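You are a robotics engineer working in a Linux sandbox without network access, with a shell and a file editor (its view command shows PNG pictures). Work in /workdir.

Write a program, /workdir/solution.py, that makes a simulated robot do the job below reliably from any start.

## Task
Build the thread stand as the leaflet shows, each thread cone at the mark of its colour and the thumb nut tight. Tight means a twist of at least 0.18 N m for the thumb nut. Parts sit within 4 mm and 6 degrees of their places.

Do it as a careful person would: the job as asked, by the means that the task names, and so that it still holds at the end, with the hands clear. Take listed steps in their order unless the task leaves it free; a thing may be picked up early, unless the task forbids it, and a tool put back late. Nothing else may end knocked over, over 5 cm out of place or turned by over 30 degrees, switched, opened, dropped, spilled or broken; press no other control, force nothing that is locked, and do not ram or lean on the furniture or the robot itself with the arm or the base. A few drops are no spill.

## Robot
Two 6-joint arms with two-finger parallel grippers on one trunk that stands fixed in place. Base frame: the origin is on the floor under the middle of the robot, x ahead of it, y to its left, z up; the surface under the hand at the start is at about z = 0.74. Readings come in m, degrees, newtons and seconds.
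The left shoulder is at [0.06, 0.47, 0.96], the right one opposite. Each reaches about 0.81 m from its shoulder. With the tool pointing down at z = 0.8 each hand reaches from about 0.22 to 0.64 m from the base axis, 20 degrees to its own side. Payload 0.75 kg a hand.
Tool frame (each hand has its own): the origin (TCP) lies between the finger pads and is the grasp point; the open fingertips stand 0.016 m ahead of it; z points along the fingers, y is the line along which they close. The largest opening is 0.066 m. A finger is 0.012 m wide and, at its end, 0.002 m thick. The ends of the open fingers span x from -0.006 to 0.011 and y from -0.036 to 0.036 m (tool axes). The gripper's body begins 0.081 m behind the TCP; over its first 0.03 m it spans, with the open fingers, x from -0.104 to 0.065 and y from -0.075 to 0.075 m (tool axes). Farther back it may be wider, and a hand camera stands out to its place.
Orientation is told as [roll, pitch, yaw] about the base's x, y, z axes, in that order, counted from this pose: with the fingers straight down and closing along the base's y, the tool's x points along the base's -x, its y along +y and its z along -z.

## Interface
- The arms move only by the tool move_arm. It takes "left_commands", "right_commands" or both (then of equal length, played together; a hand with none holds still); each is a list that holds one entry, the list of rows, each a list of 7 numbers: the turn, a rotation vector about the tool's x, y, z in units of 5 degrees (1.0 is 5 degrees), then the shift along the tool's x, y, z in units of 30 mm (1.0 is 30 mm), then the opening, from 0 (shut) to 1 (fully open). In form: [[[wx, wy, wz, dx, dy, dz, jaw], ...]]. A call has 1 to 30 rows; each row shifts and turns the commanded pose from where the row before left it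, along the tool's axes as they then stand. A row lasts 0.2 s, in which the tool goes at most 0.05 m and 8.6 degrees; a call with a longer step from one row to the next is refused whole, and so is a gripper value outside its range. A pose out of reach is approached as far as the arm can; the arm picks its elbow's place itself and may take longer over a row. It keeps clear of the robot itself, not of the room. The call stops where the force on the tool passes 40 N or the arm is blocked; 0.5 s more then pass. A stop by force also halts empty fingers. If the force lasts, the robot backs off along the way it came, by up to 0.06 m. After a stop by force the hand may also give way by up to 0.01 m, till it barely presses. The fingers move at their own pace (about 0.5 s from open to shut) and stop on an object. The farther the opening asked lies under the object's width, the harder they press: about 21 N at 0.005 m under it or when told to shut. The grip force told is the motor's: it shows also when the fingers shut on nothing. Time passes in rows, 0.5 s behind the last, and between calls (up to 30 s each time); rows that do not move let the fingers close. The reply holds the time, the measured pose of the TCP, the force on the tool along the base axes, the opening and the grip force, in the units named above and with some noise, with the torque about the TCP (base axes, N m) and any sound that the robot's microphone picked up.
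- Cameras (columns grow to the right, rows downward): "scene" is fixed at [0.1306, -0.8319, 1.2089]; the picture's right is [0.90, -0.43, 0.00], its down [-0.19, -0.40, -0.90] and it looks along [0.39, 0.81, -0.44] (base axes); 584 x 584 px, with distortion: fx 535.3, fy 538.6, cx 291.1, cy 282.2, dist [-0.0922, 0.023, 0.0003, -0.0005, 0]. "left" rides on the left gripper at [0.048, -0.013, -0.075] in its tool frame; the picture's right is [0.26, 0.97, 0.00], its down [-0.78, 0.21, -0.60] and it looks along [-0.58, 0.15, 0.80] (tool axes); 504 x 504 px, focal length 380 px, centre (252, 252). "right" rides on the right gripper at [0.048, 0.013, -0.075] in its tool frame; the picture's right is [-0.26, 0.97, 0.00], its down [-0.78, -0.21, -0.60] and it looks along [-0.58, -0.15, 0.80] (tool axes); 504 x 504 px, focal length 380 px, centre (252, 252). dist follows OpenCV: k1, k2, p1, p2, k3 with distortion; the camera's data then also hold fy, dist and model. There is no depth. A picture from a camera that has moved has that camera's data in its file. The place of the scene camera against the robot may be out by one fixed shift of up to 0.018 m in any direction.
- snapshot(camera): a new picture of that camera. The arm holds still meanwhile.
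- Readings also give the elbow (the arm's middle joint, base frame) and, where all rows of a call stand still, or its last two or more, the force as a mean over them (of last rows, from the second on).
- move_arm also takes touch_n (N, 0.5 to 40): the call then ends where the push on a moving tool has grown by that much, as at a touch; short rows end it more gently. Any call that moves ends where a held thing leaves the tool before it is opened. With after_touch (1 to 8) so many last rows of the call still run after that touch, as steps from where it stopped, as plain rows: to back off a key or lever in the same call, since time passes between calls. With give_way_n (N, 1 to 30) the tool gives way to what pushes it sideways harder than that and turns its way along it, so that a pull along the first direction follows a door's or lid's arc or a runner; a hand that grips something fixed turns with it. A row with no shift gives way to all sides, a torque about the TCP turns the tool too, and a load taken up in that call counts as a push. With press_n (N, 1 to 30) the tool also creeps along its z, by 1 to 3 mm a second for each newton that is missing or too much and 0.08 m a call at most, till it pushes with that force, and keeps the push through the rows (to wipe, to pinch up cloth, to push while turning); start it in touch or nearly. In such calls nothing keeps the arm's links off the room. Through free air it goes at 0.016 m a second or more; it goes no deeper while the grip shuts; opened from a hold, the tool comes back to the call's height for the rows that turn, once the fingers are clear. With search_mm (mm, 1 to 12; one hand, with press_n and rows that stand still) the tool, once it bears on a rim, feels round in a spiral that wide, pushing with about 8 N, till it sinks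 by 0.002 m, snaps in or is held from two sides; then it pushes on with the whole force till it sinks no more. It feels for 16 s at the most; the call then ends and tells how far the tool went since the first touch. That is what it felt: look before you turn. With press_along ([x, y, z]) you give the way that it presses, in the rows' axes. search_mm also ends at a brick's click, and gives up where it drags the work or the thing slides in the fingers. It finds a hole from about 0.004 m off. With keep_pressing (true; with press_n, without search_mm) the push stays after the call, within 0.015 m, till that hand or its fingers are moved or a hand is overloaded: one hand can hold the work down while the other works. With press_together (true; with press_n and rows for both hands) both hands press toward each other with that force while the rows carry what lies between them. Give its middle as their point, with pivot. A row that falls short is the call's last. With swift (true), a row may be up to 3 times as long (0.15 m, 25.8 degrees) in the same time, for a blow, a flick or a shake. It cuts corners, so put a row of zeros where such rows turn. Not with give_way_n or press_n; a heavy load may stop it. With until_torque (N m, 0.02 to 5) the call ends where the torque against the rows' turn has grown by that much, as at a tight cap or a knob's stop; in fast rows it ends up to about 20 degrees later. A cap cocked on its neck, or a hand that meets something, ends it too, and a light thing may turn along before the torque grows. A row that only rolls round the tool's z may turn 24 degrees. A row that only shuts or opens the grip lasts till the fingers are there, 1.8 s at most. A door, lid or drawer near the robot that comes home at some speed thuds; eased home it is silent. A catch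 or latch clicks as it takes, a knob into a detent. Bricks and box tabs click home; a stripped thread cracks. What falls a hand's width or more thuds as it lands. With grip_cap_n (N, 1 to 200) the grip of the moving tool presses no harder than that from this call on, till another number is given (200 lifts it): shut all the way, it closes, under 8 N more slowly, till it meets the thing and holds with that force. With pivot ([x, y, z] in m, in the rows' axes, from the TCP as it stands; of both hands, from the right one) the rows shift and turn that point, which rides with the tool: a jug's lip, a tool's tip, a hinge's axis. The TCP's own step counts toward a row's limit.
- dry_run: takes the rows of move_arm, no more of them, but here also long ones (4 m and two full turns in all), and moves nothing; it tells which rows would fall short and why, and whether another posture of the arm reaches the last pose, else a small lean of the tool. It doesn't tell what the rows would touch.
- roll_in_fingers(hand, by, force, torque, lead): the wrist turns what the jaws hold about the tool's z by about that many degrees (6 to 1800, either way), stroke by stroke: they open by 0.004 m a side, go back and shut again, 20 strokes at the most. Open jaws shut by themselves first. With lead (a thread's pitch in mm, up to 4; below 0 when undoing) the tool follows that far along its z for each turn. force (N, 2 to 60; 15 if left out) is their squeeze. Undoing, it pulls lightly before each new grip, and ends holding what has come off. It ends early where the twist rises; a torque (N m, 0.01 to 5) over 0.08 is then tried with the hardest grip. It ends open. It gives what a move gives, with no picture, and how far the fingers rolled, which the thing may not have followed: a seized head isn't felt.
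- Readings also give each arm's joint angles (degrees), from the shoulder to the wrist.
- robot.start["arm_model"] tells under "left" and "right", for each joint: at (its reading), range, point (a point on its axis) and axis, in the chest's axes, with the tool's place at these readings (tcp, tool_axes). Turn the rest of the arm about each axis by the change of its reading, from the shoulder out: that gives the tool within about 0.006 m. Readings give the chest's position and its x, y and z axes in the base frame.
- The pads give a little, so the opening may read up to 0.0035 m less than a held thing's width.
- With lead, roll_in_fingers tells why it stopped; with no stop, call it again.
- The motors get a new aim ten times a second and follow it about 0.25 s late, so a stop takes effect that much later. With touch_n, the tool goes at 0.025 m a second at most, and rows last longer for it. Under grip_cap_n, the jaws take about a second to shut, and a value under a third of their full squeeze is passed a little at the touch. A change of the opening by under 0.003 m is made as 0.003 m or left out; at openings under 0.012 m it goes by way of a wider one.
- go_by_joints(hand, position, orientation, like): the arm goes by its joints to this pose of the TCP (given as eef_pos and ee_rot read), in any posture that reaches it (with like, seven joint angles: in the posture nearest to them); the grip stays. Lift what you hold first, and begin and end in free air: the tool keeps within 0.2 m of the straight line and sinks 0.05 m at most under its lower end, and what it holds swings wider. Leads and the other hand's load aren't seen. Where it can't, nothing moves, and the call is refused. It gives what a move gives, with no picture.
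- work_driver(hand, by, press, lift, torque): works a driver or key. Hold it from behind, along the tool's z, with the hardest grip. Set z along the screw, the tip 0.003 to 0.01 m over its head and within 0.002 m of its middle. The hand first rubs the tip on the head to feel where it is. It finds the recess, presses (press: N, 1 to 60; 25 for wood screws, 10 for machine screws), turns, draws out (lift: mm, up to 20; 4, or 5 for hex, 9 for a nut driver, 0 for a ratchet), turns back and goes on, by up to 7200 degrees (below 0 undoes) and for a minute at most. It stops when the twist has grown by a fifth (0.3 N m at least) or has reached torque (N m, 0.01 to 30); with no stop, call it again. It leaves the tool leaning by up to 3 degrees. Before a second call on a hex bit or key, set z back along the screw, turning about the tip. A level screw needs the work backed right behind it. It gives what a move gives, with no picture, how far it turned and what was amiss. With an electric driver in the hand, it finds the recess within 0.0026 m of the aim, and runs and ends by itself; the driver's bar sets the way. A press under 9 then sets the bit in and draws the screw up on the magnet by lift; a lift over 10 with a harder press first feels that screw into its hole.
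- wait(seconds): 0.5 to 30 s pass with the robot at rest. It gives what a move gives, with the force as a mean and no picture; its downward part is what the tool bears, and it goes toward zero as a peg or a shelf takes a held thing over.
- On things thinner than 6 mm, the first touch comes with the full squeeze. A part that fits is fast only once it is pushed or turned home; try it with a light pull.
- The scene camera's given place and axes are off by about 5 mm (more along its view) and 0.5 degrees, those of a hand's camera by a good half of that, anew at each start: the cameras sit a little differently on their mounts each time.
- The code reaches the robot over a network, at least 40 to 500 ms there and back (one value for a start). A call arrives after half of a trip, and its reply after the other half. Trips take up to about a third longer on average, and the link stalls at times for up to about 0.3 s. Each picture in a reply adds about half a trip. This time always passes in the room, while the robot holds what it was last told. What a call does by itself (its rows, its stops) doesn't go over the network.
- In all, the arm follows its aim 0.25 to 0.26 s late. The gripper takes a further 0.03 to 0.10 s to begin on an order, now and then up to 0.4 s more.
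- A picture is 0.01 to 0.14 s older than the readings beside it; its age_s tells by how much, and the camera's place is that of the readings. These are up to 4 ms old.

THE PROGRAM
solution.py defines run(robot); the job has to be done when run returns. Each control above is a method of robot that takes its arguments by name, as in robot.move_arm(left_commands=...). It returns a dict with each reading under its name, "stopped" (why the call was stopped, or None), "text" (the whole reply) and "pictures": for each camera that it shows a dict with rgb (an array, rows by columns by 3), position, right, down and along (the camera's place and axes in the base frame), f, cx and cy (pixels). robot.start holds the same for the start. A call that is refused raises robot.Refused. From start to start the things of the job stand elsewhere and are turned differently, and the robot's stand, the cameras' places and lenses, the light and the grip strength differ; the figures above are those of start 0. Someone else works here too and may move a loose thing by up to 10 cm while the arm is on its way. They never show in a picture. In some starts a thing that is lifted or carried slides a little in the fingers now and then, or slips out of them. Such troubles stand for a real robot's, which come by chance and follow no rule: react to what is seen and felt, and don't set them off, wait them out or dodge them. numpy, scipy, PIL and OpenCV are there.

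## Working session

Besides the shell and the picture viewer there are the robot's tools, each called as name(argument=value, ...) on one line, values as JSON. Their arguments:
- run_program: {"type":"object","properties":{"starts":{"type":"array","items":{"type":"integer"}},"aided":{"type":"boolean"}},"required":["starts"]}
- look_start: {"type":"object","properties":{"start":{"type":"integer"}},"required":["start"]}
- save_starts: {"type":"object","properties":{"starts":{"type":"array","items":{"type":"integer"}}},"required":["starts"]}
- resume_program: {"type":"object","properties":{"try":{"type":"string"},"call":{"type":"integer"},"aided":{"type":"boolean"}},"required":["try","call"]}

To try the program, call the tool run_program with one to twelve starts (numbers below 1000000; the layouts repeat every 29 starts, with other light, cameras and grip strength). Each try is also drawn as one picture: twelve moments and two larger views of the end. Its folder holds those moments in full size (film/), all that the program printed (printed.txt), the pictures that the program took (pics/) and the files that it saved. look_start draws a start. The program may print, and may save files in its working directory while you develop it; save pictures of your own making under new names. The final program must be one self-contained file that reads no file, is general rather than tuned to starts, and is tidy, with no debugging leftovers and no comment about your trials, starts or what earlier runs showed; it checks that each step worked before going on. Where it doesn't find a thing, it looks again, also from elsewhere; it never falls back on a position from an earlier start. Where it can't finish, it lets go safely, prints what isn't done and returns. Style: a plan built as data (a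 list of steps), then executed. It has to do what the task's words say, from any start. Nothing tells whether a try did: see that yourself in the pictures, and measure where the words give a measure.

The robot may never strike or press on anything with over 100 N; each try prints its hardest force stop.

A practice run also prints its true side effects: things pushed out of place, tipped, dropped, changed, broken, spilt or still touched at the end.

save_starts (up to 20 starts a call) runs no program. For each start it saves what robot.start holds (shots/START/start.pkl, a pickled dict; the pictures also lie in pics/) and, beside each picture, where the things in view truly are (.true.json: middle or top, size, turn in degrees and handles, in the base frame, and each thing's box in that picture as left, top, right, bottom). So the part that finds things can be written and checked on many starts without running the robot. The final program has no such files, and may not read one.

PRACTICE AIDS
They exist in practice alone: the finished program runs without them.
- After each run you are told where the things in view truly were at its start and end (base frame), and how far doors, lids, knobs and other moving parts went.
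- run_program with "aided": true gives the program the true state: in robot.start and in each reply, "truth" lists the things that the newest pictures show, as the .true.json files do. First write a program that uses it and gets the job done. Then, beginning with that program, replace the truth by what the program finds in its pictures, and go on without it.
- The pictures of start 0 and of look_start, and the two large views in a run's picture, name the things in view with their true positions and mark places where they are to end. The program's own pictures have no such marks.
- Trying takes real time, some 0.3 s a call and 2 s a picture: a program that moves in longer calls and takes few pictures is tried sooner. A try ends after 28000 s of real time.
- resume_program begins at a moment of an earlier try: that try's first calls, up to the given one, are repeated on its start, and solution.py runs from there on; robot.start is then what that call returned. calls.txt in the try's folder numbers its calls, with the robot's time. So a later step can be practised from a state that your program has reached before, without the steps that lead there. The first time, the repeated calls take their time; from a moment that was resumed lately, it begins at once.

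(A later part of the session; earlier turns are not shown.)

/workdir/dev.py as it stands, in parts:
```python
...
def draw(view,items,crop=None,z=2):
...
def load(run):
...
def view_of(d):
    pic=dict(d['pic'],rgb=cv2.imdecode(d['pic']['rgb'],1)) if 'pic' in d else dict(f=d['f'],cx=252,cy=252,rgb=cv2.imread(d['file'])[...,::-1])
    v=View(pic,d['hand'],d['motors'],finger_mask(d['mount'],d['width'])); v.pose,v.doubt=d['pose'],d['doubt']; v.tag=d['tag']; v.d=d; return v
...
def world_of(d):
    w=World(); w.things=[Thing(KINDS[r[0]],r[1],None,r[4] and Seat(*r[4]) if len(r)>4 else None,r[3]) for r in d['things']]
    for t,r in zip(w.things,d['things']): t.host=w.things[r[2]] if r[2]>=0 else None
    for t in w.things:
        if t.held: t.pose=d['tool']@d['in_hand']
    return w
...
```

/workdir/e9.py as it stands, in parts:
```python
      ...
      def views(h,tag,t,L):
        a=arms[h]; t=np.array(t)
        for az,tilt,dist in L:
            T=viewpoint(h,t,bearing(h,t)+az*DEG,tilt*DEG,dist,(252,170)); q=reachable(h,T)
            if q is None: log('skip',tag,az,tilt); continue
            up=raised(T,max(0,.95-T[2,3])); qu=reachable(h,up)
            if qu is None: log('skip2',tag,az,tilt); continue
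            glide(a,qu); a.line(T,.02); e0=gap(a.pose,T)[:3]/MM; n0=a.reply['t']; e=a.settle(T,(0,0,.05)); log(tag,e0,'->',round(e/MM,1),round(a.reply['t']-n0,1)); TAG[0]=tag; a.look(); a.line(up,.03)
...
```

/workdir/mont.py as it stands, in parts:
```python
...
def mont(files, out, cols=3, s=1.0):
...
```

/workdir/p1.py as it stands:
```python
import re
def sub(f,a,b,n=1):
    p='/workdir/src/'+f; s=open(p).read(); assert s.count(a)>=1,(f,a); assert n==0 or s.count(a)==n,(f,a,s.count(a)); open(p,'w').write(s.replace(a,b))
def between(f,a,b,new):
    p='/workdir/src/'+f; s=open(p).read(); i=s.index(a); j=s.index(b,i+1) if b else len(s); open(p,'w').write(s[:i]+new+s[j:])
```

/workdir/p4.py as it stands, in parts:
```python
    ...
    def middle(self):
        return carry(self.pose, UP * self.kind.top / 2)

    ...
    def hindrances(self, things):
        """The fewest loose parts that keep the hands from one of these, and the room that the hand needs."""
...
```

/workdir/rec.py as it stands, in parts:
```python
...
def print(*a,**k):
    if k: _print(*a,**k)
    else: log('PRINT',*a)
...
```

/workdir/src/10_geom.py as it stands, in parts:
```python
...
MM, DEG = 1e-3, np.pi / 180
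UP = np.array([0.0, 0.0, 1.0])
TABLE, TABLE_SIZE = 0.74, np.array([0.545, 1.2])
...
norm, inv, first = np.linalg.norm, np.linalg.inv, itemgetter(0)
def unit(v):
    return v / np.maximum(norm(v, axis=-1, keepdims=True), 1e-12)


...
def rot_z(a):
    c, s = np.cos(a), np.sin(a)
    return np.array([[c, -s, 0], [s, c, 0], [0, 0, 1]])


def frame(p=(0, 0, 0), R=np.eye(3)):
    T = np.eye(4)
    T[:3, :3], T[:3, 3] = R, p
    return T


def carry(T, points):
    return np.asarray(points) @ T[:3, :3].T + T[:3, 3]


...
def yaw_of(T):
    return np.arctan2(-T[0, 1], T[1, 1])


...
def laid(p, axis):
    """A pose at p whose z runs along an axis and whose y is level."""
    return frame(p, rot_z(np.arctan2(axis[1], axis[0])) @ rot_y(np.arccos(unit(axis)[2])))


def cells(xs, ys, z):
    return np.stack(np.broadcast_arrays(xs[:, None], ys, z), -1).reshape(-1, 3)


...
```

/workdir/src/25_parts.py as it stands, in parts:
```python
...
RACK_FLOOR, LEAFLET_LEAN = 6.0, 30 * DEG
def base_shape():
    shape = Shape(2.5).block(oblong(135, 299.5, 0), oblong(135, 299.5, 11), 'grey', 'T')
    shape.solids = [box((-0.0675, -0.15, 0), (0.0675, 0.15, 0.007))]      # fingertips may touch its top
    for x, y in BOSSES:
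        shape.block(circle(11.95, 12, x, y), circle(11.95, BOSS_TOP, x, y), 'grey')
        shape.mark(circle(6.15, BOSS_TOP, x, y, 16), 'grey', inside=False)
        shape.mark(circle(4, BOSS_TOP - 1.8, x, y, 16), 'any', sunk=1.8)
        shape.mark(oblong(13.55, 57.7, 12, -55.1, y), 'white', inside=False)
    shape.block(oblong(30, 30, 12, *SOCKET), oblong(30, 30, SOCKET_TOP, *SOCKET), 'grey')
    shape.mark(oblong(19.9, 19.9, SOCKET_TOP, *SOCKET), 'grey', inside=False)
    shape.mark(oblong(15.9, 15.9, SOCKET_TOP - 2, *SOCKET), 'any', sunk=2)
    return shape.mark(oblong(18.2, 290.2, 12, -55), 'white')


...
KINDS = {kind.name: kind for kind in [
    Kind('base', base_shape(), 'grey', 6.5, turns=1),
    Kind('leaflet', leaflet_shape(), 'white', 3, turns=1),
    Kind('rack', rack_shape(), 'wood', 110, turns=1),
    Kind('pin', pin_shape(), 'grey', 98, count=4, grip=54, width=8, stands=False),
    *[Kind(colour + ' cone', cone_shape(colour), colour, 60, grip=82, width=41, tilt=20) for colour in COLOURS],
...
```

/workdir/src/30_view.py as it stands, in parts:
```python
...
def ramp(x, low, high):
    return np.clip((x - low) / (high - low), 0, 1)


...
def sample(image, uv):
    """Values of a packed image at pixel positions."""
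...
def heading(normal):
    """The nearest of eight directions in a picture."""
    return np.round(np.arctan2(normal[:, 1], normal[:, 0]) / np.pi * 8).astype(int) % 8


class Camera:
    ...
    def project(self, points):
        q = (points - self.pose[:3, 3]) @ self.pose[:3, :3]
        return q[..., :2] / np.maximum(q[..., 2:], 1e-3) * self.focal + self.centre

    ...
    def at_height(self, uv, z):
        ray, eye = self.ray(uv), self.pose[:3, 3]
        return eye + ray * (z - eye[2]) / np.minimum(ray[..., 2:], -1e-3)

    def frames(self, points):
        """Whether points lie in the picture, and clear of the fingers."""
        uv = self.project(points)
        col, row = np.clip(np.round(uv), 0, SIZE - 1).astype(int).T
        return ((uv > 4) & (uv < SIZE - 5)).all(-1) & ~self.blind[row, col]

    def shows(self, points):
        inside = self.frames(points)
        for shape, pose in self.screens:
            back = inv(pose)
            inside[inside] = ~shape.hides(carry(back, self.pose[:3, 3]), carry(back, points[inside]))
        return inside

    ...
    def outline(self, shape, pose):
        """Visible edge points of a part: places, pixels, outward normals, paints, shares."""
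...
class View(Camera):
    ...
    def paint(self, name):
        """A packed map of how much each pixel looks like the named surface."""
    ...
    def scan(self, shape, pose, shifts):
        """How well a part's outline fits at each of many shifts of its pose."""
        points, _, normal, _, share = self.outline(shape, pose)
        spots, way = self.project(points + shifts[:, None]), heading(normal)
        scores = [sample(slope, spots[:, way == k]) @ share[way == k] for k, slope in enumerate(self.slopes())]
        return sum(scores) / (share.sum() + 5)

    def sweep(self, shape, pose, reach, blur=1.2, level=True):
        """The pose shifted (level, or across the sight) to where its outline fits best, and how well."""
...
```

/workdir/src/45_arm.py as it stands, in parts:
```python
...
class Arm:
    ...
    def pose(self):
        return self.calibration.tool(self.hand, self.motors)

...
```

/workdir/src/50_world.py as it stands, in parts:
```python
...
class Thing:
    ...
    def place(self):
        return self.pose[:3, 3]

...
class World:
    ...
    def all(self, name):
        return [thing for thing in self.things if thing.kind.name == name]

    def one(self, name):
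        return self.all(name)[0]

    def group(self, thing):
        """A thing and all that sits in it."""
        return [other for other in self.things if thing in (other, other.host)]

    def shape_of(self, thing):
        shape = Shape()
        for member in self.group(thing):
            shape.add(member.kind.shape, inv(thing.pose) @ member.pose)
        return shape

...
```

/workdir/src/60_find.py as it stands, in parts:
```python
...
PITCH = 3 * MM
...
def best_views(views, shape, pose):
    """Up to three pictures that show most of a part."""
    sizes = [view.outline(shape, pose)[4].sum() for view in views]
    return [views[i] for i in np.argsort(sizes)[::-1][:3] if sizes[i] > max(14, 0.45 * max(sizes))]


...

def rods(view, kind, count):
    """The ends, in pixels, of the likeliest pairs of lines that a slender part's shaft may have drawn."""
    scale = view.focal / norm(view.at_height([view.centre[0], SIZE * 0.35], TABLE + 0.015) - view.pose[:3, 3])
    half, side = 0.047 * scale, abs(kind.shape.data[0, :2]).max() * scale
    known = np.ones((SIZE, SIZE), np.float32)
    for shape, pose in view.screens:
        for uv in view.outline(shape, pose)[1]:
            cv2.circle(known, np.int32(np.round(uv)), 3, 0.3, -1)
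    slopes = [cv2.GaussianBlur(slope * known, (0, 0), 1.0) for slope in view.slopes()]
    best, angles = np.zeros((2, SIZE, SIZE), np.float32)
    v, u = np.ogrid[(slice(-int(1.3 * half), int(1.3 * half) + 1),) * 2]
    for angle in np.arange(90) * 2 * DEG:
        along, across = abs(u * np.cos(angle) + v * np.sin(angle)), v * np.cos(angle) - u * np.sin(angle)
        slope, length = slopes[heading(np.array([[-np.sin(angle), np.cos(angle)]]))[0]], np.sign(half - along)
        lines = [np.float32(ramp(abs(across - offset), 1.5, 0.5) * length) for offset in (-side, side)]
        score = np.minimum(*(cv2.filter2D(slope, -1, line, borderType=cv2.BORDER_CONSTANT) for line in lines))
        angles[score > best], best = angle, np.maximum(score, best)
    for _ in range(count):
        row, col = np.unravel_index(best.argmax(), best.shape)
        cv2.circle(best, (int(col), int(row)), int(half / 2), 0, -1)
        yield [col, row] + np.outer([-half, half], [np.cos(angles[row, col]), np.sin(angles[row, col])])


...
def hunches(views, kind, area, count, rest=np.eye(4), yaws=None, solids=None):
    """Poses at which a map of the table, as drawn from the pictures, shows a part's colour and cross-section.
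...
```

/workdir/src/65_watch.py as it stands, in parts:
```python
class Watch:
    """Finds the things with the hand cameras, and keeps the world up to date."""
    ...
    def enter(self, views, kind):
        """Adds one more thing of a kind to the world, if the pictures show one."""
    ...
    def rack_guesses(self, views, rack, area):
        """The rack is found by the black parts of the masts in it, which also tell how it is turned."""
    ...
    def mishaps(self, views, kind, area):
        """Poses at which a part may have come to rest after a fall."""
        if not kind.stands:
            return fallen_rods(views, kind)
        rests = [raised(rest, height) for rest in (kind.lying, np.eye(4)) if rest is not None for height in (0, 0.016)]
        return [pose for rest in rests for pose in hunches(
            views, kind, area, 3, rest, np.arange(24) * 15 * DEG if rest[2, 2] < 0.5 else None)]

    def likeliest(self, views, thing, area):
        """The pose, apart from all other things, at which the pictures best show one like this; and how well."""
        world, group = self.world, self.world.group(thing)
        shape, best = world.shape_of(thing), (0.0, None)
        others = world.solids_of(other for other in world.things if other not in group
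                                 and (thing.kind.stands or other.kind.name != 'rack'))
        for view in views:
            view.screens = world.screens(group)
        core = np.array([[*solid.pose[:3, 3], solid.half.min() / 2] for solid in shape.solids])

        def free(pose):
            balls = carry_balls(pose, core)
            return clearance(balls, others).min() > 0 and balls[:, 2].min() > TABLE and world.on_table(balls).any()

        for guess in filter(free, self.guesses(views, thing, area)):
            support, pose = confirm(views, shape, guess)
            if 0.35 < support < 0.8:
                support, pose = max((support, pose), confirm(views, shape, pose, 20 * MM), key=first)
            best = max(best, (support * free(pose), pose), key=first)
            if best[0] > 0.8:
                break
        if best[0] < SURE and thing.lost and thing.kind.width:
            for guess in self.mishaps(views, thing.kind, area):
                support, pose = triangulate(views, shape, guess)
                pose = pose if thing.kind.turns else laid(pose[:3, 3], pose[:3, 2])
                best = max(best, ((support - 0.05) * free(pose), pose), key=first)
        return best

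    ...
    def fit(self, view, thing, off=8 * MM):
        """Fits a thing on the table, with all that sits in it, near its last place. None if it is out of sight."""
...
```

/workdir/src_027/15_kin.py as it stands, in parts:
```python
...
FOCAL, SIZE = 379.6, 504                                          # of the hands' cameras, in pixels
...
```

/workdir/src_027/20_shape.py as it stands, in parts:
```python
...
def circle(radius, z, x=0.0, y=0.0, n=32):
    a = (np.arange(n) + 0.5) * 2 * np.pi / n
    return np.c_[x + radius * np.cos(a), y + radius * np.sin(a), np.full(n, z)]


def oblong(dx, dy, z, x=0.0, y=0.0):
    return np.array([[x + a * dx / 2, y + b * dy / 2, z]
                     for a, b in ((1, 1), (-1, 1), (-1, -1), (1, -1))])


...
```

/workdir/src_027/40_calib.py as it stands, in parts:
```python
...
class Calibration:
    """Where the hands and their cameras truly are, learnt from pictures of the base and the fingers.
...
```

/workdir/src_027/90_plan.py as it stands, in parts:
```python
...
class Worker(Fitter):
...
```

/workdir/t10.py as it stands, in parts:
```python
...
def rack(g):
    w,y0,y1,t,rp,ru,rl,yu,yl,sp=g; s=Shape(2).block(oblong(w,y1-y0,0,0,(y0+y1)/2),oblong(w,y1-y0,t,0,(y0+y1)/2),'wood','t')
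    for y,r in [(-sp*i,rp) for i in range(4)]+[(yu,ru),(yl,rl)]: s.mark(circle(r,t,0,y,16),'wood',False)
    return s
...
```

```bash
cd /workdir
cat > t33.py <<'E'
from dev import *
from t21 import R
import dev
LAST=[]
_c=confirm
def confirm(*a,**k):
    r=_c(*a,**k); LAST.append(r); return r
dev.confirm=confirm
for run in sys.argv[1:]:
    D=load(run); f=f'runs/{run}/state_s1.pkl'
    S=pickle.load(open(f if os.path.exists(f) else f'runs/{run}/state_failed.pkl','rb')); cal=Calibration(); cal.__dict__.update(S['cal'])
    vs=[cal.place(view_of(d)) for d in [d for d in D['views'] if d['call']<=S['call']][:26]]
    k=Worker(R); w=k.world; W=k.watch; W.look_at=lambda *a,**k:[]; w.table=S['table']; w.things=[Thing(KINDS['base'],S['things'][0][1])]; out=[]; t0=time.time()
    for kind in KINDS.values():
        while kind.stands and len(w.all(kind.name))<kind.count:
            LAST.clear(); ok=W.enter(vs,kind); su=sorted([r[0] for r in LAST])[::-1]
            out.append('%s%s %.2f'%(kind.name[:4],'' if ok else '!',su[0] if su else 0)+(' yaw %.0f (%d)'%(yaw_of(w.one('rack').pose)/DEG,len(LAST)) if ok and kind.name=='rack' else ''))
            if not ok: break
    print(run,len(vs),'%.0fs'%(time.time()-t0),'; '.join(out),flush=True)
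E
(python t33.py 029_start16 029_start12 029_start14 029_start15 029_start18 027_start1 027_start3 > a.txt 2>&1 & python t33.py 029_start19 029_start21 029_start22 029_start23 029_start24 027_start5 027_start7 > b.txt 2>&1; wait); cat a.txt b.txt
```

```text
029_start16 26 41s leaf 1.00; rack! 0.35; blue 0.76; oran 0.68; red  0.89; gree 0.93; guid 0.87; plat 0.86; plat 0.77; plat 0.67; plat 0.66; hold 0.96; hold 0.95; hold 0.90; hold 0.93; thum 0.78
029_start12 26 22s leaf 1.00; rack 0.86 yaw -0 (1); blue 0.74; oran 0.90; red  0.80; gree 0.85; guid 0.85; plat 0.78; plat 0.78; plat 0.70; plat 0.70; hold 0.84; hold 0.94; hold 0.91; hold 0.84; thum 0.86
029_start14 26 39s leaf 1.00; rack 0.83 yaw -16 (43); blue 0.68; oran 0.90; red  0.88; gree 0.91; guid 0.87; plat 0.82; plat 0.77; plat 0.75; plat 0.74; hold 0.98; hold 0.94; hold 0.98; hold 0.93; thum 0.99
029_start15 26 19s leaf 1.00; rack 0.92 yaw 2 (7); blue 0.77; oran 0.85; red  0.87; gree 0.89; guid 0.87; plat 0.88; plat 0.80; plat 0.97; plat 0.92; hold 0.97; hold 0.95; hold 0.95; hold 0.99; thum 0.90
029_start18 26 18s leaf 1.00; rack 0.82 yaw 5 (8); blue! 0.14; oran 0.92; red  0.94; gree 0.97; guid 0.90; plat 0.89; plat 0.83; plat 0.89; plat 0.78; hold 0.93; hold 0.98; hold 0.96; hold 0.93; thum 0.88
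027_start1 26 14s leaf 1.00; rack 0.85 yaw 2 (2); blue 0.74; oran 0.94; red  0.90; gree 0.95; guid 0.90; plat 0.83; plat 0.80; plat 0.80; plat 0.76; hold 0.93; hold 0.95; hold 0.90; hold 0.98; thum 1.00
027_start3 26 42s leaf 0.97; rack! 0.28; blue 0.91; oran 0.95; red  0.91; gree 0.95; guid 0.95; plat 0.86; plat 0.73; plat 0.72; plat 0.71; hold 0.88; hold 0.92; hold 0.99; hold 0.99; thum! 0.38
029_start19 26 20s leaf 0.99; rack 0.88 yaw 1 (2); blue 0.78; oran 0.82; red  0.83; gree 0.94; guid 0.89; plat 0.90; plat 0.77; plat 0.77; plat 0.71; hold 0.98; hold 0.97; hold 0.98; hold 0.97; thum 0.98
029_start21 26 16s leaf 0.97; rack 0.84 yaw -2 (2); blue 0.80; oran 0.84; red  0.88; gree 0.92; guid 0.88; plat 0.85; plat 0.77; plat 0.77; plat 0.77; hold 0.89; hold 0.95; hold 0.94; hold 0.94; thum 0.99
029_start22 26 20s leaf 1.00; rack 0.85 yaw -4 (2); blue 0.73; oran 0.92; red  0.94; gree 0.94; guid 0.93; plat 0.88; plat 0.88; plat 0.88; plat 0.67; hold 0.89; hold 0.97; hold 0.95; hold 0.99; thum! 0.25
029_start23 26 14s leaf 0.98; rack 0.86 yaw -7 (1); blue 0.84; oran 0.95; red  0.90; gree 0.97; guid 0.96; plat 0.82; plat 0.85; plat 0.95; plat 0.73; hold 0.92; hold 0.96; hold 0.93; hold 0.97; thum 0.96
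029_start24 26 13s leaf 1.00; rack 0.88 yaw -3 (2); blue 0.82; oran 0.82; red  0.92; gree 0.94; guid 0.92; plat 0.92; plat 0.89; plat 0.93; plat 0.92; hold 0.95; hold 0.97; hold 0.97; hold! 0.41; thum 0.97
027_start5 26 12s leaf 1.00; rack 0.87 yaw -2 (1); blue 0.83; oran 0.83; red  0.93; gree 0.95; guid 0.96; plat 0.94; plat 0.86; plat 0.86; plat 0.86; hold 0.96; hold 0.98; hold 0.98; hold 1.00; thum 0.95
027_start7 26 25s leaf 0.99; rack 0.90 yaw -2 (6); blue 0.75; oran 0.81; red  0.85; gree 0.94; guid! 0.40; plat 0.89; plat 0.85; plat 0.84; plat 0.59; hold 0.98; hold 0.96; hold 0.93; hold 0.96; thum 0.70
```

```bash
cd /workdir && cat > t34.py <<'E'
from dev import *
from t21 import R
import dev
def truth(s,name):
    for f in glob.glob(f'shots/{s}/pics/*.true.json')+glob.glob(f'shots/{s}/*.true.json'):
        J=json.load(open(f)); J=J if isinstance(J,list) else J.get('things',J)
        for t in J:
            if t['name']==name: return t
def setup(run):
    D=load(run); f=f'runs/{run}/state_s1.pkl'
    S=pickle.load(open(f if os.path.exists(f) else f'runs/{run}/state_failed.pkl','rb')); cal=Calibration(); cal.__dict__.update(S['cal'])
    vs=[cal.place(view_of(d)) for d in [d for d in D['views'] if d['call']<=S['call']][:26]]
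    k=Worker(R); w=k.world; W=k.watch; W.look_at=lambda *a,**k:[]; w.table=S['table']; w.things=[Thing(KINDS['base'],S['things'][0][1])]
    return k,w,W,vs,S
if __name__=='__main__':
  for run in sys.argv[1:]:
    k,w,W,vs,S=setup(run); s=int(run.split('start')[1]); t=truth(s,'pin block'); print(run,t and (t['centre'],t['yaw']),[ (r[0],r[1][:3,3],yaw_of(r[1])/DEG) for r in S['things'] if 'mast' in r[0]])
    for n in ('upper mast','lower mast'):
        print('  ',n,[p[:2,3] for p in hunches(vs,KINDS[n],w.table,6,frame(UP*RACK_FLOOR*MM),[0])])
E
python t34.py 029_start16 027_start3 029_start14 029_start18; grep -n "rack" src_027/65_watch.py src_027/25_parts.py
```

```text
029_start16 None []
   upper mast [array([ 0.527, -0.345]), array([ 0.317, -0.435]), array([0.323, 0.348]), array([0.524, 0.351]), array([0.719, 0.234]), array([0.488, 0.258])]
   lower mast [array([ 0.518, -0.339]), array([ 0.287, -0.435]), array([0.695, 0.252]), array([0.293, 0.318]), array([ 0.5  , -0.327]), array([0.449, 0.165])]
027_start3 None [('upper mast', array([ 0.456, -0.249,  0.746]), np.float64(-0.5181678794756008)), ('lower mast', array([ 0.456, -0.294,  0.746]), np.float64(-0.5181678794756008))]
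   upper mast [array([0.202, 0.231]), array([ 0.193, -0.051]), array([0.193, 0.129]), array([0.196, 0.156]), array([ 0.193, -0.018]), array([0.616, 0.3  ])]
   lower mast [array([ 0.202, -0.066]), array([0.589, 0.309]), array([ 0.202, -0.045]), array([0.193, 0.219]), array([0.169, 0.315]), array([0.196, 0.243])]
029_start14 None [('upper mast', array([ 0.457, -0.346,  0.746]), np.float64(-13.786058033986768)), ('lower mast', array([ 0.446, -0.39 ,  0.746]), np.float64(-13.786058033986768))]
   upper mast [array([ 0.453, -0.396]), array([0.294, 0.339]), array([0.456, 0.441]), array([0.468, 0.261]), array([0.363, 0.297]), array([ 0.582, -0.309])]
   lower mast [array([ 0.447, -0.39 ]), array([ 0.405, -0.399]), array([0.276, 0.348]), array([ 0.411, -0.363]), array([0.27, 0.3 ]), array([0.336, 0.291])]
029_start18 None [('upper mast', array([ 0.498, -0.296,  0.747]), np.float64(4.8792677449353254)), ('lower mast', array([ 0.501, -0.341,  0.746]), np.float64(4.8792677449353254))]
   upper mast [array([ 0.513, -0.345]), array([0.213, 0.177]), array([ 0.363, -0.42 ]), array([ 0.198, -0.249]), array([0.21 , 0.156]), array([ 0.213, -0.138])]
   lower mast [array([0.222, 0.183]), array([ 0.507, -0.339]), array([ 0.33 , -0.423]), array([ 0.198, -0.261]), array([ 0.222, -0.15 ]), array([ 0.486, -0.327])]
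src_027/65_watch.py:102:        if kind.name == 'rack':
src_027/65_watch.py:115:        if kind.name == 'rack':
src_027/25_parts.py:25:def rack_shape():
src_027/25_parts.py:111:    Kind('rack', rack_shape(), 'wood', 110, turns=1),
```

```bash
cd /workdir && sed -n 95,135p src_027/65_watch.py; grep -n "def hunches" -A32 src_027/60_find.py; ls runs/029_start16 shots/16 shots/16/pics
```

```text
                        for pose in islice(world.viewpoints(arm, target, 0.26, rng, rng.uniform(55, 90) * DEG), 3)]
        return self.look_from(*max(options, key=lambda option: option[0])[1:]) if options else []

    def enter(self, views, kind):
        """Adds one more thing of a kind to the world, if the pictures show one."""
        world = self.world
        things = [Thing(kind, np.eye(4))]
        if kind.name == 'rack':
            things += [Thing(KINDS[name], frame(np.array([0, y, RACK_FLOOR]) * MM), things[0])
                       for name, y, _ in RACK_HOLES]
        world.things += things
        if not self.spot(views, things[0], world.table):
            del world.things[-len(things):]
        return things[0] in world.things

    def guesses(self, views, thing, area):
        kind, group = thing.kind, self.world.group(thing)
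        if kind.name == 'leaflet':
            return hunches(views, kind, (area[0] + [0.2, 0.3], area[1] - [0.1, 0.3]), 4,
                           yaws=np.arange(-16, 17) * DEG, solids=[box((0, -0.21, -1), (0.012, 0.21, 1))])
        if kind.name == 'rack':
            tops = [(pose[:3, 3], inv(mast.pose) @ thing.pose) for mast in group if mast.kind.paint == 'black'
                    for pose in hunches(views, mast.kind, area, 4, TABLE + RACK_FLOOR * MM, [0])]
            return [frame(p, rot_z(yaw_of(thing.pose) + yaw * DEG)) @ seat
                    for yaw in (0, -6, 6, -12, 12) for p, seat in tops]
        return hunches(views, kind, area, 5 + 3 * kind.count)

    def spot(self, views, thing, area):
        """Moves a thing to where the pictures show one like it, apart from all other things."""
        world, group = self.world, self.world.group(thing)
        shape, best = world.shape_of(thing), (FOUND, None)
        others = world.solids_of(other for other in world.things if other not in group)
        for view in views:
            view.screens = world.screens(group)
        core = np.array([[*solid.pose[:3, 3], solid.half.min() / 2] for solid in shape.solids])
        for guess in self.guesses(views, thing, area):
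            if clearance(carry_balls(guess, core), others).min() > 0:
                support, pose = confirm(views, shape, guess)
                if 0.35 < support < 0.8:
                    support, pose = max((support, pose), confirm(views, shape, pose, 20 * MM), key=lambda item: item[0])
                if support > best[0] and clearance(carry_balls(pose, core), others).min() > 0:
27:def hunches(views, kind, area, count, foot=TABLE, yaws=None, solids=None):
28-    """Poses at which a map of the table, as drawn from the pictures, shows a part's colour and cross-section."""
29-    span = int(norm(kind.shape.data[:, :2], axis=1).max() / PITCH) + 5
30-    xs, ys = (np.arange(a - 5 * PITCH, b + 5 * PITCH, PITCH) for a, b in zip(*area))
31-    grid = cells(xs, ys, foot + kind.level * MM)
32-    total, seen = np.zeros((2, len(grid)))
33-    for view in views:
34-        framed = view.frames(grid)
35-        sight = view.pose[:3, 3] - grid[framed]
36-        weight = ramp(unit(sight)[:, 2], 0.35, 0.7) / (sight ** 2).sum(1)
37-        total[framed] += weight * sample(view.paint(kind.paint), view.project(grid[framed]))
38-        seen[framed] += weight
39-    painted = ((total + 0.1) / (seen + 0.5)).reshape(len(xs), -1).astype(np.float32)
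40-    if yaws is None:
41-        yaws = np.arange(0, 2 * np.pi / kind.turns, min(2 / span, 0.4)) if kind.turns else [0]
42-    offsets, scores = np.arange(-span, span + 1) * PITCH, []
43-    for yaw in yaws:
44-        spots = cells(offsets, offsets, kind.level * MM) @ rot_z(yaw)
45-        away = clearance(np.c_[spots, np.zeros(len(spots))], solids or kind.shape.solids).reshape(len(offsets), -1)
46-        inside, ring = away <= 0, (away > 4 * MM) & (away < 12 * MM)
47-        scores.append(cv2.filter2D(painted, -1, np.float32(inside / inside.sum() - ring / ring.sum())))
48-    best, score, found = np.argmax(scores, 0), np.max(scores, 0), []
49-    score[:5] = score[-5:] = score[:, :5] = score[:, -5:] = 0
50-    while len(found) < count and score.max() > 0.12:
51-        i, j = np.unravel_index(score.argmax(), score.shape)
52-        found.append(frame([xs[i], ys[j], foot], rot_z(yaws[best[i, j]])))
53-        score[np.hypot(*np.ogrid[-i:len(xs) - i, -j:len(ys) - j]) < 7] = 0
54-    return found
55-
56-
57-def fit_base(view, guess, reach=40):
58-    """Fits the base in a picture whose camera may still be off by some degrees."""
59-    shape, eye, axis, best = KINDS['base'].shape, view.pose[:3, 3], view.pose[:3, 2], None
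runs/029_start16:
calls.txt
dev.txt
end.pkl
film
film.png
pics
printed.txt
solution.py
state_failed.pkl
views.pkl

shots/16:
pics
start.pkl

shots/16/pics:
000_left.json
000_left.png
000_left.true.json
000_right.json
000_right.png
000_right.true.json
000_scene.json
000_scene.png
000_scene.true.json
```

```bash
cd /workdir && cat > t35.py <<'E'
from t34 import *
def pmap(vs,area,level,paint):
    xs, ys = (np.arange(a - 5 * PITCH, b + 5 * PITCH, PITCH) for a, b in zip(*area))
    grid = cells(xs, ys, TABLE + level); total, seen = np.zeros((2, len(grid)))
    for view in vs:
        framed = view.frames(grid); sight = view.pose[:3, 3] - grid[framed]
        weight = ramp(unit(sight)[:, 2], 0.35, 0.7) / (sight ** 2).sum(1)
        total[framed] += weight * sample(view.paint(paint), view.project(grid[framed])); seen[framed] += weight
    return ((total + 0.1) / (seen + 0.5)).reshape(len(xs), -1)
ims=[]
for run in sys.argv[1:]:
    k,w,W,vs,S=setup(run)
    for lv,p in ((.128,'black'),(.08,'grey')):
        m=pmap(vs,w.table,lv,p)[::-1,::-1]; ims.append(cv2.cvtColor(cv2.resize(np.uint8(m*255),None,fx=1.6,fy=1.6),cv2.COLOR_GRAY2BGR))
mont(ims,'v/a.png',2,1)
E
python t35.py 029_start16 027_start3 029_start14
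```

```text
(no output)
```

View /workdir/v/a.png

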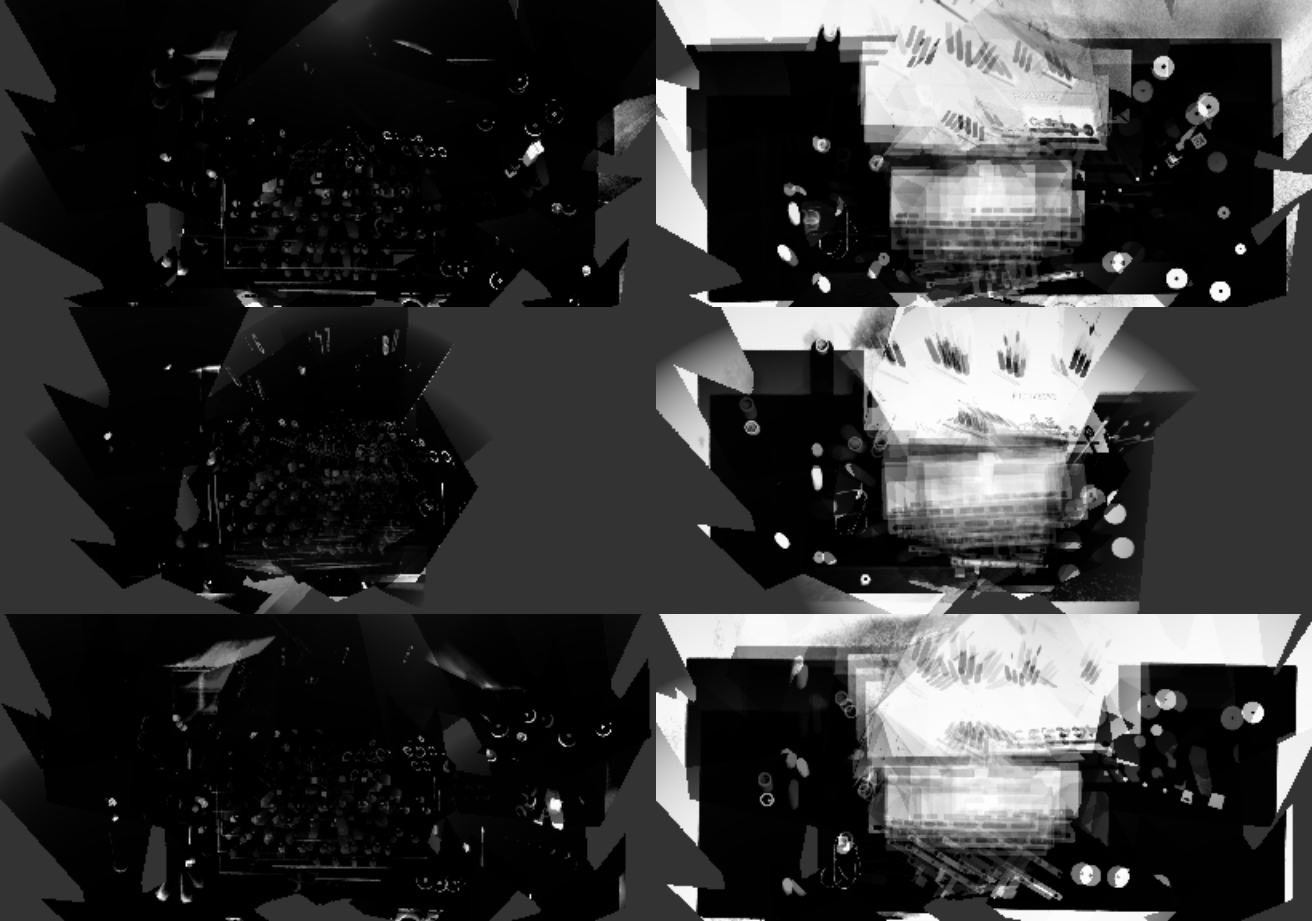

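```bash
cd /workdir && cat > p5.py <<'E'
from p1 import *
between('65_watch.py','    def rack_guesses','    def mishaps','''    def rack_guesses(self, views, rack, area):
        """The rack is found by the black top of a mast in it, and turned about that until its edges fit."""
        shape, masts = self.world.shape_of(rack), [t for t in self.world.group(rack) if t.kind.paint == 'black']
        tops = [(top, inv(mast.pose) @ rack.pose) for mast in masts[::-1]
                for top in hunches(views, mast.kind, area, 4, frame(UP * RACK_FLOOR * MM), [0])]
        for yaws, (top, seat) in product(np.split(np.arange(-60, 300, 3) * DEG, [40]), tops):
            poses = [top @ frame(R=rot_z(yaw)) @ seat for yaw in yaws]
            for view in best_views(views, shape, poses[len(poses) // 2])[:2]:
                yield max((view.sweep(shape, pose, 24, 2) for pose in poses), key=itemgetter(1))[0]

''')
E
python p5.py; sed -i 's/\[:26\]\]/[-(26 if os.path.exists(f) else 10**4):][:40]]/' t33.py
cat > t36.py <<'E'
from t34 import *
for run in sys.argv[1:]:
    D=load(run); f=f'runs/{run}/state_s1.pkl'
    S=pickle.load(open(f if os.path.exists(f) else f'runs/{run}/state_failed.pkl','rb')); cal=Calibration(); cal.__dict__.update(S['cal'])
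    vs=[cal.place(view_of(d)) for d in [d for d in D['views'] if d['call']<=S['call']][:34]]
    k=Worker(R); w=k.world; W=k.watch; W.look_at=lambda *a,**k:[]; w.table=S['table']; w.things=[Thing(KINDS['base'],S['things'][0][1])]
    LAST=[]; _c=dev.confirm
    def cf(*a,**k):
        r=_c(*a,**k); LAST.append(r[0]); return r
    dev.confirm=cf; W.enter(vs,KINDS['leaflet']); LAST.clear(); t0=time.time(); ok=W.enter(vs,KINDS['rack']); dev.confirm=_c
    print(run,len(vs),ok,'%.0fs'%(time.time()-t0),np.round(LAST,2),ok and (w.one('rack').place,round(yaw_of(w.one('rack').pose)/DEG,1)),[(r[1][:2,3],round(yaw_of(r[1])/DEG,1)) for r in S['things'] if r[0]=='rack'],flush=True)
E
(python t36.py 029_start16 029_start12 029_start14 029_start15 029_start18 027_start1 027_start3 027_start4 027_start6 > a.txt 2>&1 & python t36.py 029_start19 029_start21 029_start22 029_start23 029_start24 027_start5 027_start7 027_start10 027_start11 > b.txt 2>&1; wait); cat a.txt b.txt | sed 's/array//g; s/np.float64//g'
```

```text
029_start16 34 True 3s [0.83] (([ 0.47 , -0.265,  0.74 ]), (32.6)) []
029_start12 26 True 3s [0.86] (([ 0.524, -0.294,  0.74 ]), (-0.1)) [(([ 0.524, -0.294]), (-0.1))]
029_start14 28 True 63s [0.79 0.79 0.8  0.79 0.79 0.79 0.18 0.11 0.23 0.11 0.36 0.56 0.21 0.13 0.11 0.8  0.79 0.79 0.79 0.14 0.29 0.32 0.16 0.18 0.14 0.14 0.3  0.19 0.17 0.15 0.3  0.23] (([ 0.468, -0.302,  0.74 ]), (-16.2)) [(([ 0.468, -0.3  ]), (-13.8))]
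029_start15 27 True 2s [0.92] (([ 0.559, -0.268,  0.74 ]), (1.7)) [(([ 0.559, -0.268]), (1.7))]
029_start18 30 True 3s [0.8] (([ 0.493, -0.248,  0.74 ]), (6.7)) [(([ 0.494, -0.248]), (4.9))]
027_start1 26 True 2s [0.85] (([ 0.546, -0.214,  0.739]), (2.0)) [(([ 0.546, -0.214]), (2.0))]
027_start3 34 False 30s [0.17 0.16 0.23 0.2  0.2  0.18 0.15 0.19 0.29 0.19 0.33 0.19] False [(([ 0.457, -0.202]), (-0.5))]
027_start4 26 True 2s [0.84] (([ 0.496, -0.268,  0.74 ]), (-0.8)) [(([ 0.496, -0.269]), (-0.8))]
027_start6 26 True 2s [0.89] (([ 0.502, -0.265,  0.74 ]), (-0.2)) [(([ 0.502, -0.265]), (-0.2))]
029_start19 26 True 2s [0.88] (([ 0.557, -0.22 ,  0.74 ]), (1.2)) [(([ 0.557, -0.221]), (1.3))]
029_start21 26 True 3s [0.11 0.87] (([ 0.501, -0.21 ,  0.74 ]), (-3.1)) [(([ 0.502, -0.215]), (-2.4))]
029_start22 28 True 2s [0.88] (([ 0.498, -0.266,  0.74 ]), (-4.2)) [(([ 0.497, -0.266]), (-4.1))]
029_start23 26 True 2s [0.86] (([ 0.595, -0.256,  0.739]), (-6.6)) [(([ 0.595, -0.256]), (-6.6))]
029_start24 28 True 2s [0.87] (([ 0.509, -0.306,  0.74 ]), (-2.9)) [(([ 0.508, -0.307]), (-3.2))]
027_start5 26 True 2s [0.87] (([ 0.537, -0.245,  0.74 ]), (-1.8)) [(([ 0.537, -0.245]), (-1.8))]
027_start7 32 True 5s [0.11 0.9 ] (([ 0.541, -0.293,  0.739]), (-2.2)) [(([ 0.541, -0.293]), (-2.3))]
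027_start10 26 True 53s [0.77 0.77 0.77 0.77 0.21 0.24 0.18 0.21 0.18 0.18 0.23 0.42 0.43 0.2  0.23 0.19 0.2  0.17 0.21 0.33 0.45 0.46 0.21 0.1  0.16 0.17 0.06 0.19 0.22 0.19 0.18 0.2  0.19 0.15 0.25] (([ 0.481, -0.249,  0.74 ]), (4.2)) [(([ 0.481, -0.249]), (4.2))]
027_start11 26 True 3s [0.85] (([ 0.542, -0.264,  0.74 ]), (2.5)) [(([ 0.543, -0.264]), (2.6))]
```

```bash
cd /workdir && python - <<'E'
from p1 import *
sub('65_watch.py',"            if best[0] > 0.8:\n","            if best[0] > 0.76:\n")
E
sed -i 's/\[:34\]\]/[-34:]]/' t36.py; python t36.py 027_start3 | sed 's/array//g; s/np.float64//g'
cat > t37.py <<'E'
from t34 import *
def lying(run,idx,name,truth,ref=None):
    D=load(run); ds=[D['views'][i] for i in idx]; vs=[view_of(d) for d in ds]; w=world_of(ds[-1]); w.table=ds[-1]['table']
    for t in w.things: t.held=False
    c=[t for t in w.all(name) if t.host is None]; thing=c[0]; thing.lost=True
    W=Watch(w,{},None); LAST=[]; _t=dev.triangulate
    def tr(*a):
        r=_t(*a); LAST.append((r[0],carry(r[1],UP*thing.kind.top/2)/MM,carry(a[2],UP*thing.kind.top/2)/MM)); return r
    dev.triangulate=tr; t0=time.time(); last=thing.place
    s,p=W.likeliest(vs,thing,(last[:2]-.3,last[:2]+.3)); dev.triangulate=_t
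    print(run,idx,'%.2f'%s,'%.0fs'%(time.time()-t0),None if p is None else (carry(p,UP*thing.kind.top/2)/MM,p[:3,2]),'truth',truth)
    for l in LAST: print('    %.2f'%l[0],l[1].round(),l[2].round())
    return [draw(v,[(thing.kind.shape,p)] if p is not None else [],z=1) for v in vs]
if __name__=='__main__':
    np.set_printoptions(precision=2)
    ims=lying('027_start1',[57,58,59,60],'pin',[314,-79,776])+lying('027_start3',[69,70,71,72],'pin',[257,40,767])
    D=load('029_start14'); idx=[i for i,d in enumerate(D['views']) if 'search upper' in d['tag']]; print(idx[:6],len(idx))
    ims+=lying('029_start14',idx[:4],'upper mast',[402,-122,758])
    mont(ims,'v/a.png',4,.75)
E
python t37.py
```

```text
027_start3 34 True 2s [0.91] (([ 0.457, -0.202,  0.74 ]), (-0.5)) [(([ 0.457, -0.202]), (-0.5))]
027_start1 [57, 58, 59, 60] 0.84 6s (array([ 388.46, -133.73,  753.07]), array([ 0.04, -1.  ,  0.01])) truth [314, -79, 776]
    0.76 [317. -67. 773.] [315. -66. 776.]
    0.00 [   527. 171041.  32202.] [   527. 171041.  32202.]
    0.70 [322. -55. 773.] [321. -53. 776.]
    0.98 [ 391. -115.  747.] [ 397. -114.  751.]
    0.26 [387.  52. 739.] [393.  52. 748.]
    0.89 [ 388. -134.  753.] [ 398. -132.  749.]
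027_start3 [69, 70, 71, 72] 0.14 6s (array([195.8 ,  94.32, 779.44]), array([0.12, 0.99, 0.  ])) truth [257, 40, 767]
    0.00 [-111.  794.  745.] [-111.  794.  745.]
    0.00 [-28. 783. 745.] [-28. 783. 745.]
    0.19 [196.  94. 779.] [196.  97. 776.]
    0.00 [188. 156. 776.] [188. 156. 776.]
    0.00 [510. 103. 761.] [510. 103. 761.]
    0.00 [182. 199. 776.] [182. 199. 776.]
[196, 197, 198, 199, 200, 201] 47
029_start14 [196, 197, 198, 199] 0.65 11s (array([ 399.96, -126.77,  755.78]), array([-0.39, -0.92,  0.05])) truth [402, -122, 758]
    0.00 [166. -48. 745.] [166. -48. 745.]
    0.29 [ 251. -101.  751.] [ 249. -102.  753.]
    0.42 [255. -67. 761.] [248. -69. 758.]
    0.70 [ 400. -127.  756.] [ 402. -130.  749.]
    0.41 [ 314. -984.  746.] [ 322. -982.  745.]
    0.52 [ 763. -385.  758.] [ 759. -386.  757.]
```

View /workdir/v/a.png

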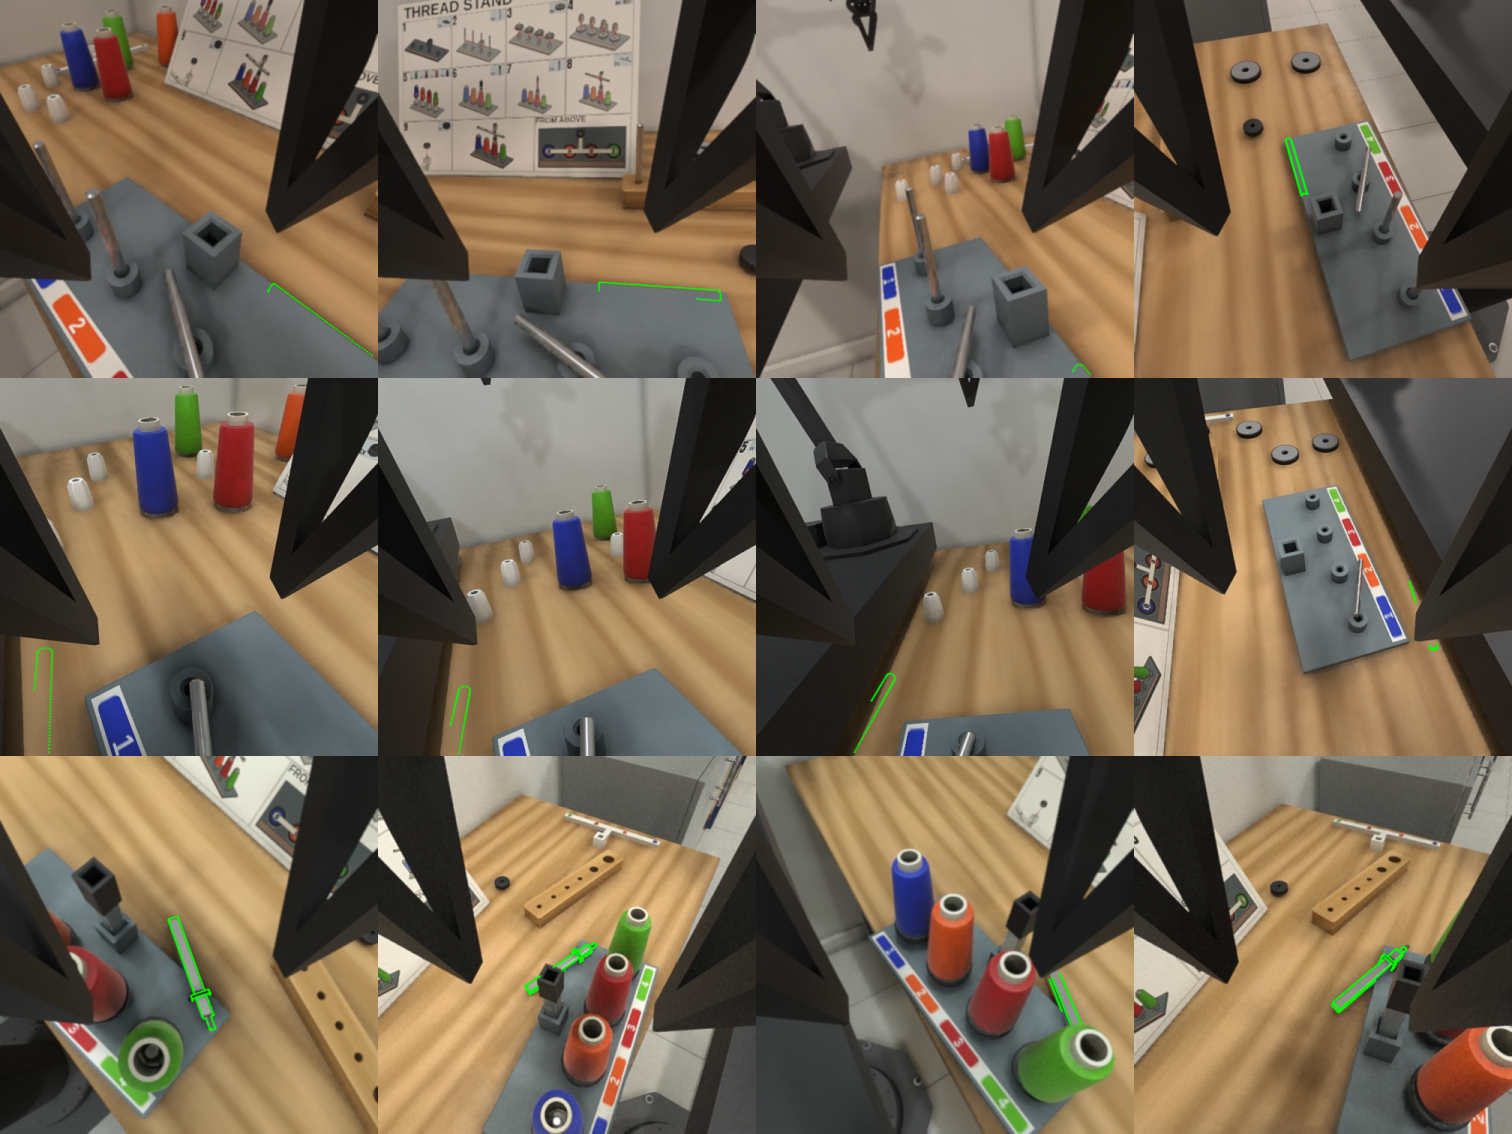

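```bash
cd /workdir && cat > p6.py <<'E'
from p1 import *
between('60_find.py','def rods(','def hunches','''def unexplained(view, area):
    """A picture that is blind outside an area of the table, and along the edges of the things that are known."""
    pixels = cells(np.arange(2, SIZE, 4), np.arange(2, SIZE, 4), 0)[:, 1::-1]
    points = view.at_height(pixels, TABLE + 0.035)
    inside = view.shows(points) & ((points[:, :2] > area[0]) & (points[:, :2] < area[1])).all(1)
    blind = np.kron(~inside.reshape(SIZE // 4, -1), np.ones((4, 4), np.uint8))
    for shape, pose in view.screens:
        for uv in view.outline(shape, pose)[1]:
            cv2.circle(blind, np.int32(np.round(uv)), 3, 1, -1)
    rest = copy(view)
    rest.blind, rest.maps = view.blind | (blind > 0), {}
    return rest


def rods(view, kind, middle, count):
    """The ends, in pixels, of the likeliest pairs of lines that a slender part's shaft may have drawn."""
    steps = np.arange(-0.22, 0.22, MM)
    spots = view.project(cells(middle[0] + steps, middle[1] + steps, TABLE + 0.02)).reshape(len(steps), -1, 2)
    slopes = np.array([sample(slope, spots) for slope in view.slopes()]) * ((spots > 0) & (spots < SIZE)).all(2)
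    side, (best, angles) = abs(kind.shape.data[0, :2]).max() / MM, np.zeros((2, *spots.shape[:2]), np.float32)
    x, y = np.ogrid[-50:51, -50:51]
    for angle in np.arange(90) * 2 * DEG:
        c, s = np.cos(angle), np.sin(angle)
        drawn = (c * np.gradient(spots, axis=0) + s * np.gradient(spots, axis=1)).reshape(-1, 2)
        slope = np.take_along_axis(slopes, heading(drawn[:, ::-1] * [1, -1]).reshape(1, *best.shape), 0)[0]
        along = np.sign(47 - abs(x * c + y * s))
        lines = [np.float32(ramp(abs(y * c - x * s - offset), 1.8, 0.6) * along) for offset in (-side, side)]
        score = np.minimum(*(cv2.filter2D(slope, -1, line) for line in lines))
        angles[score > best], best = angle, np.maximum(score, best)
    for _ in range(count):
        i, j = np.unravel_index(best.argmax(), best.shape)
        cv2.circle(best, (int(j), int(i)), 25, 0, -1)
        centre = [middle[0] + steps[i], middle[1] + steps[j], TABLE + 0.02]
        yield view.project(centre + np.outer([-0.047, 0.047], rot_z(angles[i, j])[:, 0]))


def fallen_rods(views, kind):
    """Poses at which a slender part may lie, on the table or across what stands there."""
    slides = np.arange(-24, 25, 2)[:, None] * MM
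    for view, others in [(view, [other for other in views if other is not view]) for view in views[-2:]]:
        for ends in rods(view, kind, view.at_height([SIZE / 2, SIZE / 3], TABLE), 3):
            options = []
            for heights, order in product(product((5, 16, 26, 36), repeat=2), (1, -1) if kind.turns else (1,)):
                foot, head = (view.at_height(end, TABLE + h * MM) for end, h in zip(ends[::order], heights))
                pose = laid((foot + head) / 2 - 0.048 * unit(head - foot), head - foot)
                scores = sum(seer.scan(kind.shape, pose, slides * pose[:3, 2]) for seer in [view] + others[-3:])
                options.append((scores.max(), pose @ frame(slides[scores.argmax()] * UP)))
            yield max(options, key=first)[1]


''')
sub('65_watch.py','''            for guess in self.mishaps(views, thing.kind, area):
''','''            views = [unexplained(view, area) for view in views[-5:]]
            for guess in self.mishaps(views, thing.kind, area):
''')
sub('25_parts.py',"oblong(135, 299.5, 11), 'grey', 'T')","oblong(135, 299.5, 11), 'grey', 'T')")
E
python p6.py; sed -i 's/(last\[:2\]-.3,last\[:2\]+.3)/(np.maximum(last[:2]-.2,w.table[0]),np.minimum(last[:2]+.2,w.table[1]))/' t37.py; python t37.py
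```

```text
027_start1 [57, 58, 59, 60] 0.59 11s (array([321.93, -55.74, 773.49]), array([ 0.44,  0.9 , -0.01])) truth [314, -79, 776]
    0.64 [322. -56. 773.] [321. -56. 776.]
    0.22 [439.  85. 742.] [437.  83. 745.]
    0.33 [494.  44. 742.] [491.  43. 745.]
    0.00 [ 388. -126.  747.] [ 398. -124.  745.]
    0.00 [ 387. -106.  746.] [ 397. -106.  745.]
    0.00 [388.  61. 751.] [388.  61. 751.]
027_start3 [69, 70, 71, 72] 0.46 11s (array([433.85, 234.21, 774.58]), array([ 0.97, -0.22,  0.13])) truth [257, 40, 767]
    0.51 [434. 234. 775.] [437. 230. 771.]
    0.42 [426. 258. 761.] [427. 249. 760.]
    0.32 [347. 287. 757.] [348. 287. 758.]
    0.30 [268. 125. 750.] [267. 127. 751.]
    0.15 [296. 124. 749.] [292. 129. 751.]
    0.40 [356.  48. 753.] [363.  50. 750.]
[196, 197, 198, 199, 200, 201] 47
029_start14 [196, 197, 198, 199] 0.68 15s (array([ 400.19, -126.51,  754.74]), array([-0.41, -0.9 ,  0.15])) truth [402, -122, 758]
    0.25 [496. 178. 767.] [495. 179. 762.]
    0.17 [468. 122. 747.] [466. 124. 745.]
    0.29 [457. 161. 769.] [455. 162. 765.]
    0.73 [ 400. -127.  755.] [ 401. -129.  753.]
    0.55 [ 410. -111.  749.] [ 411. -109.  745.]
    0.59 [ 404. -114.  759.] [ 406. -113.  753.]
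```

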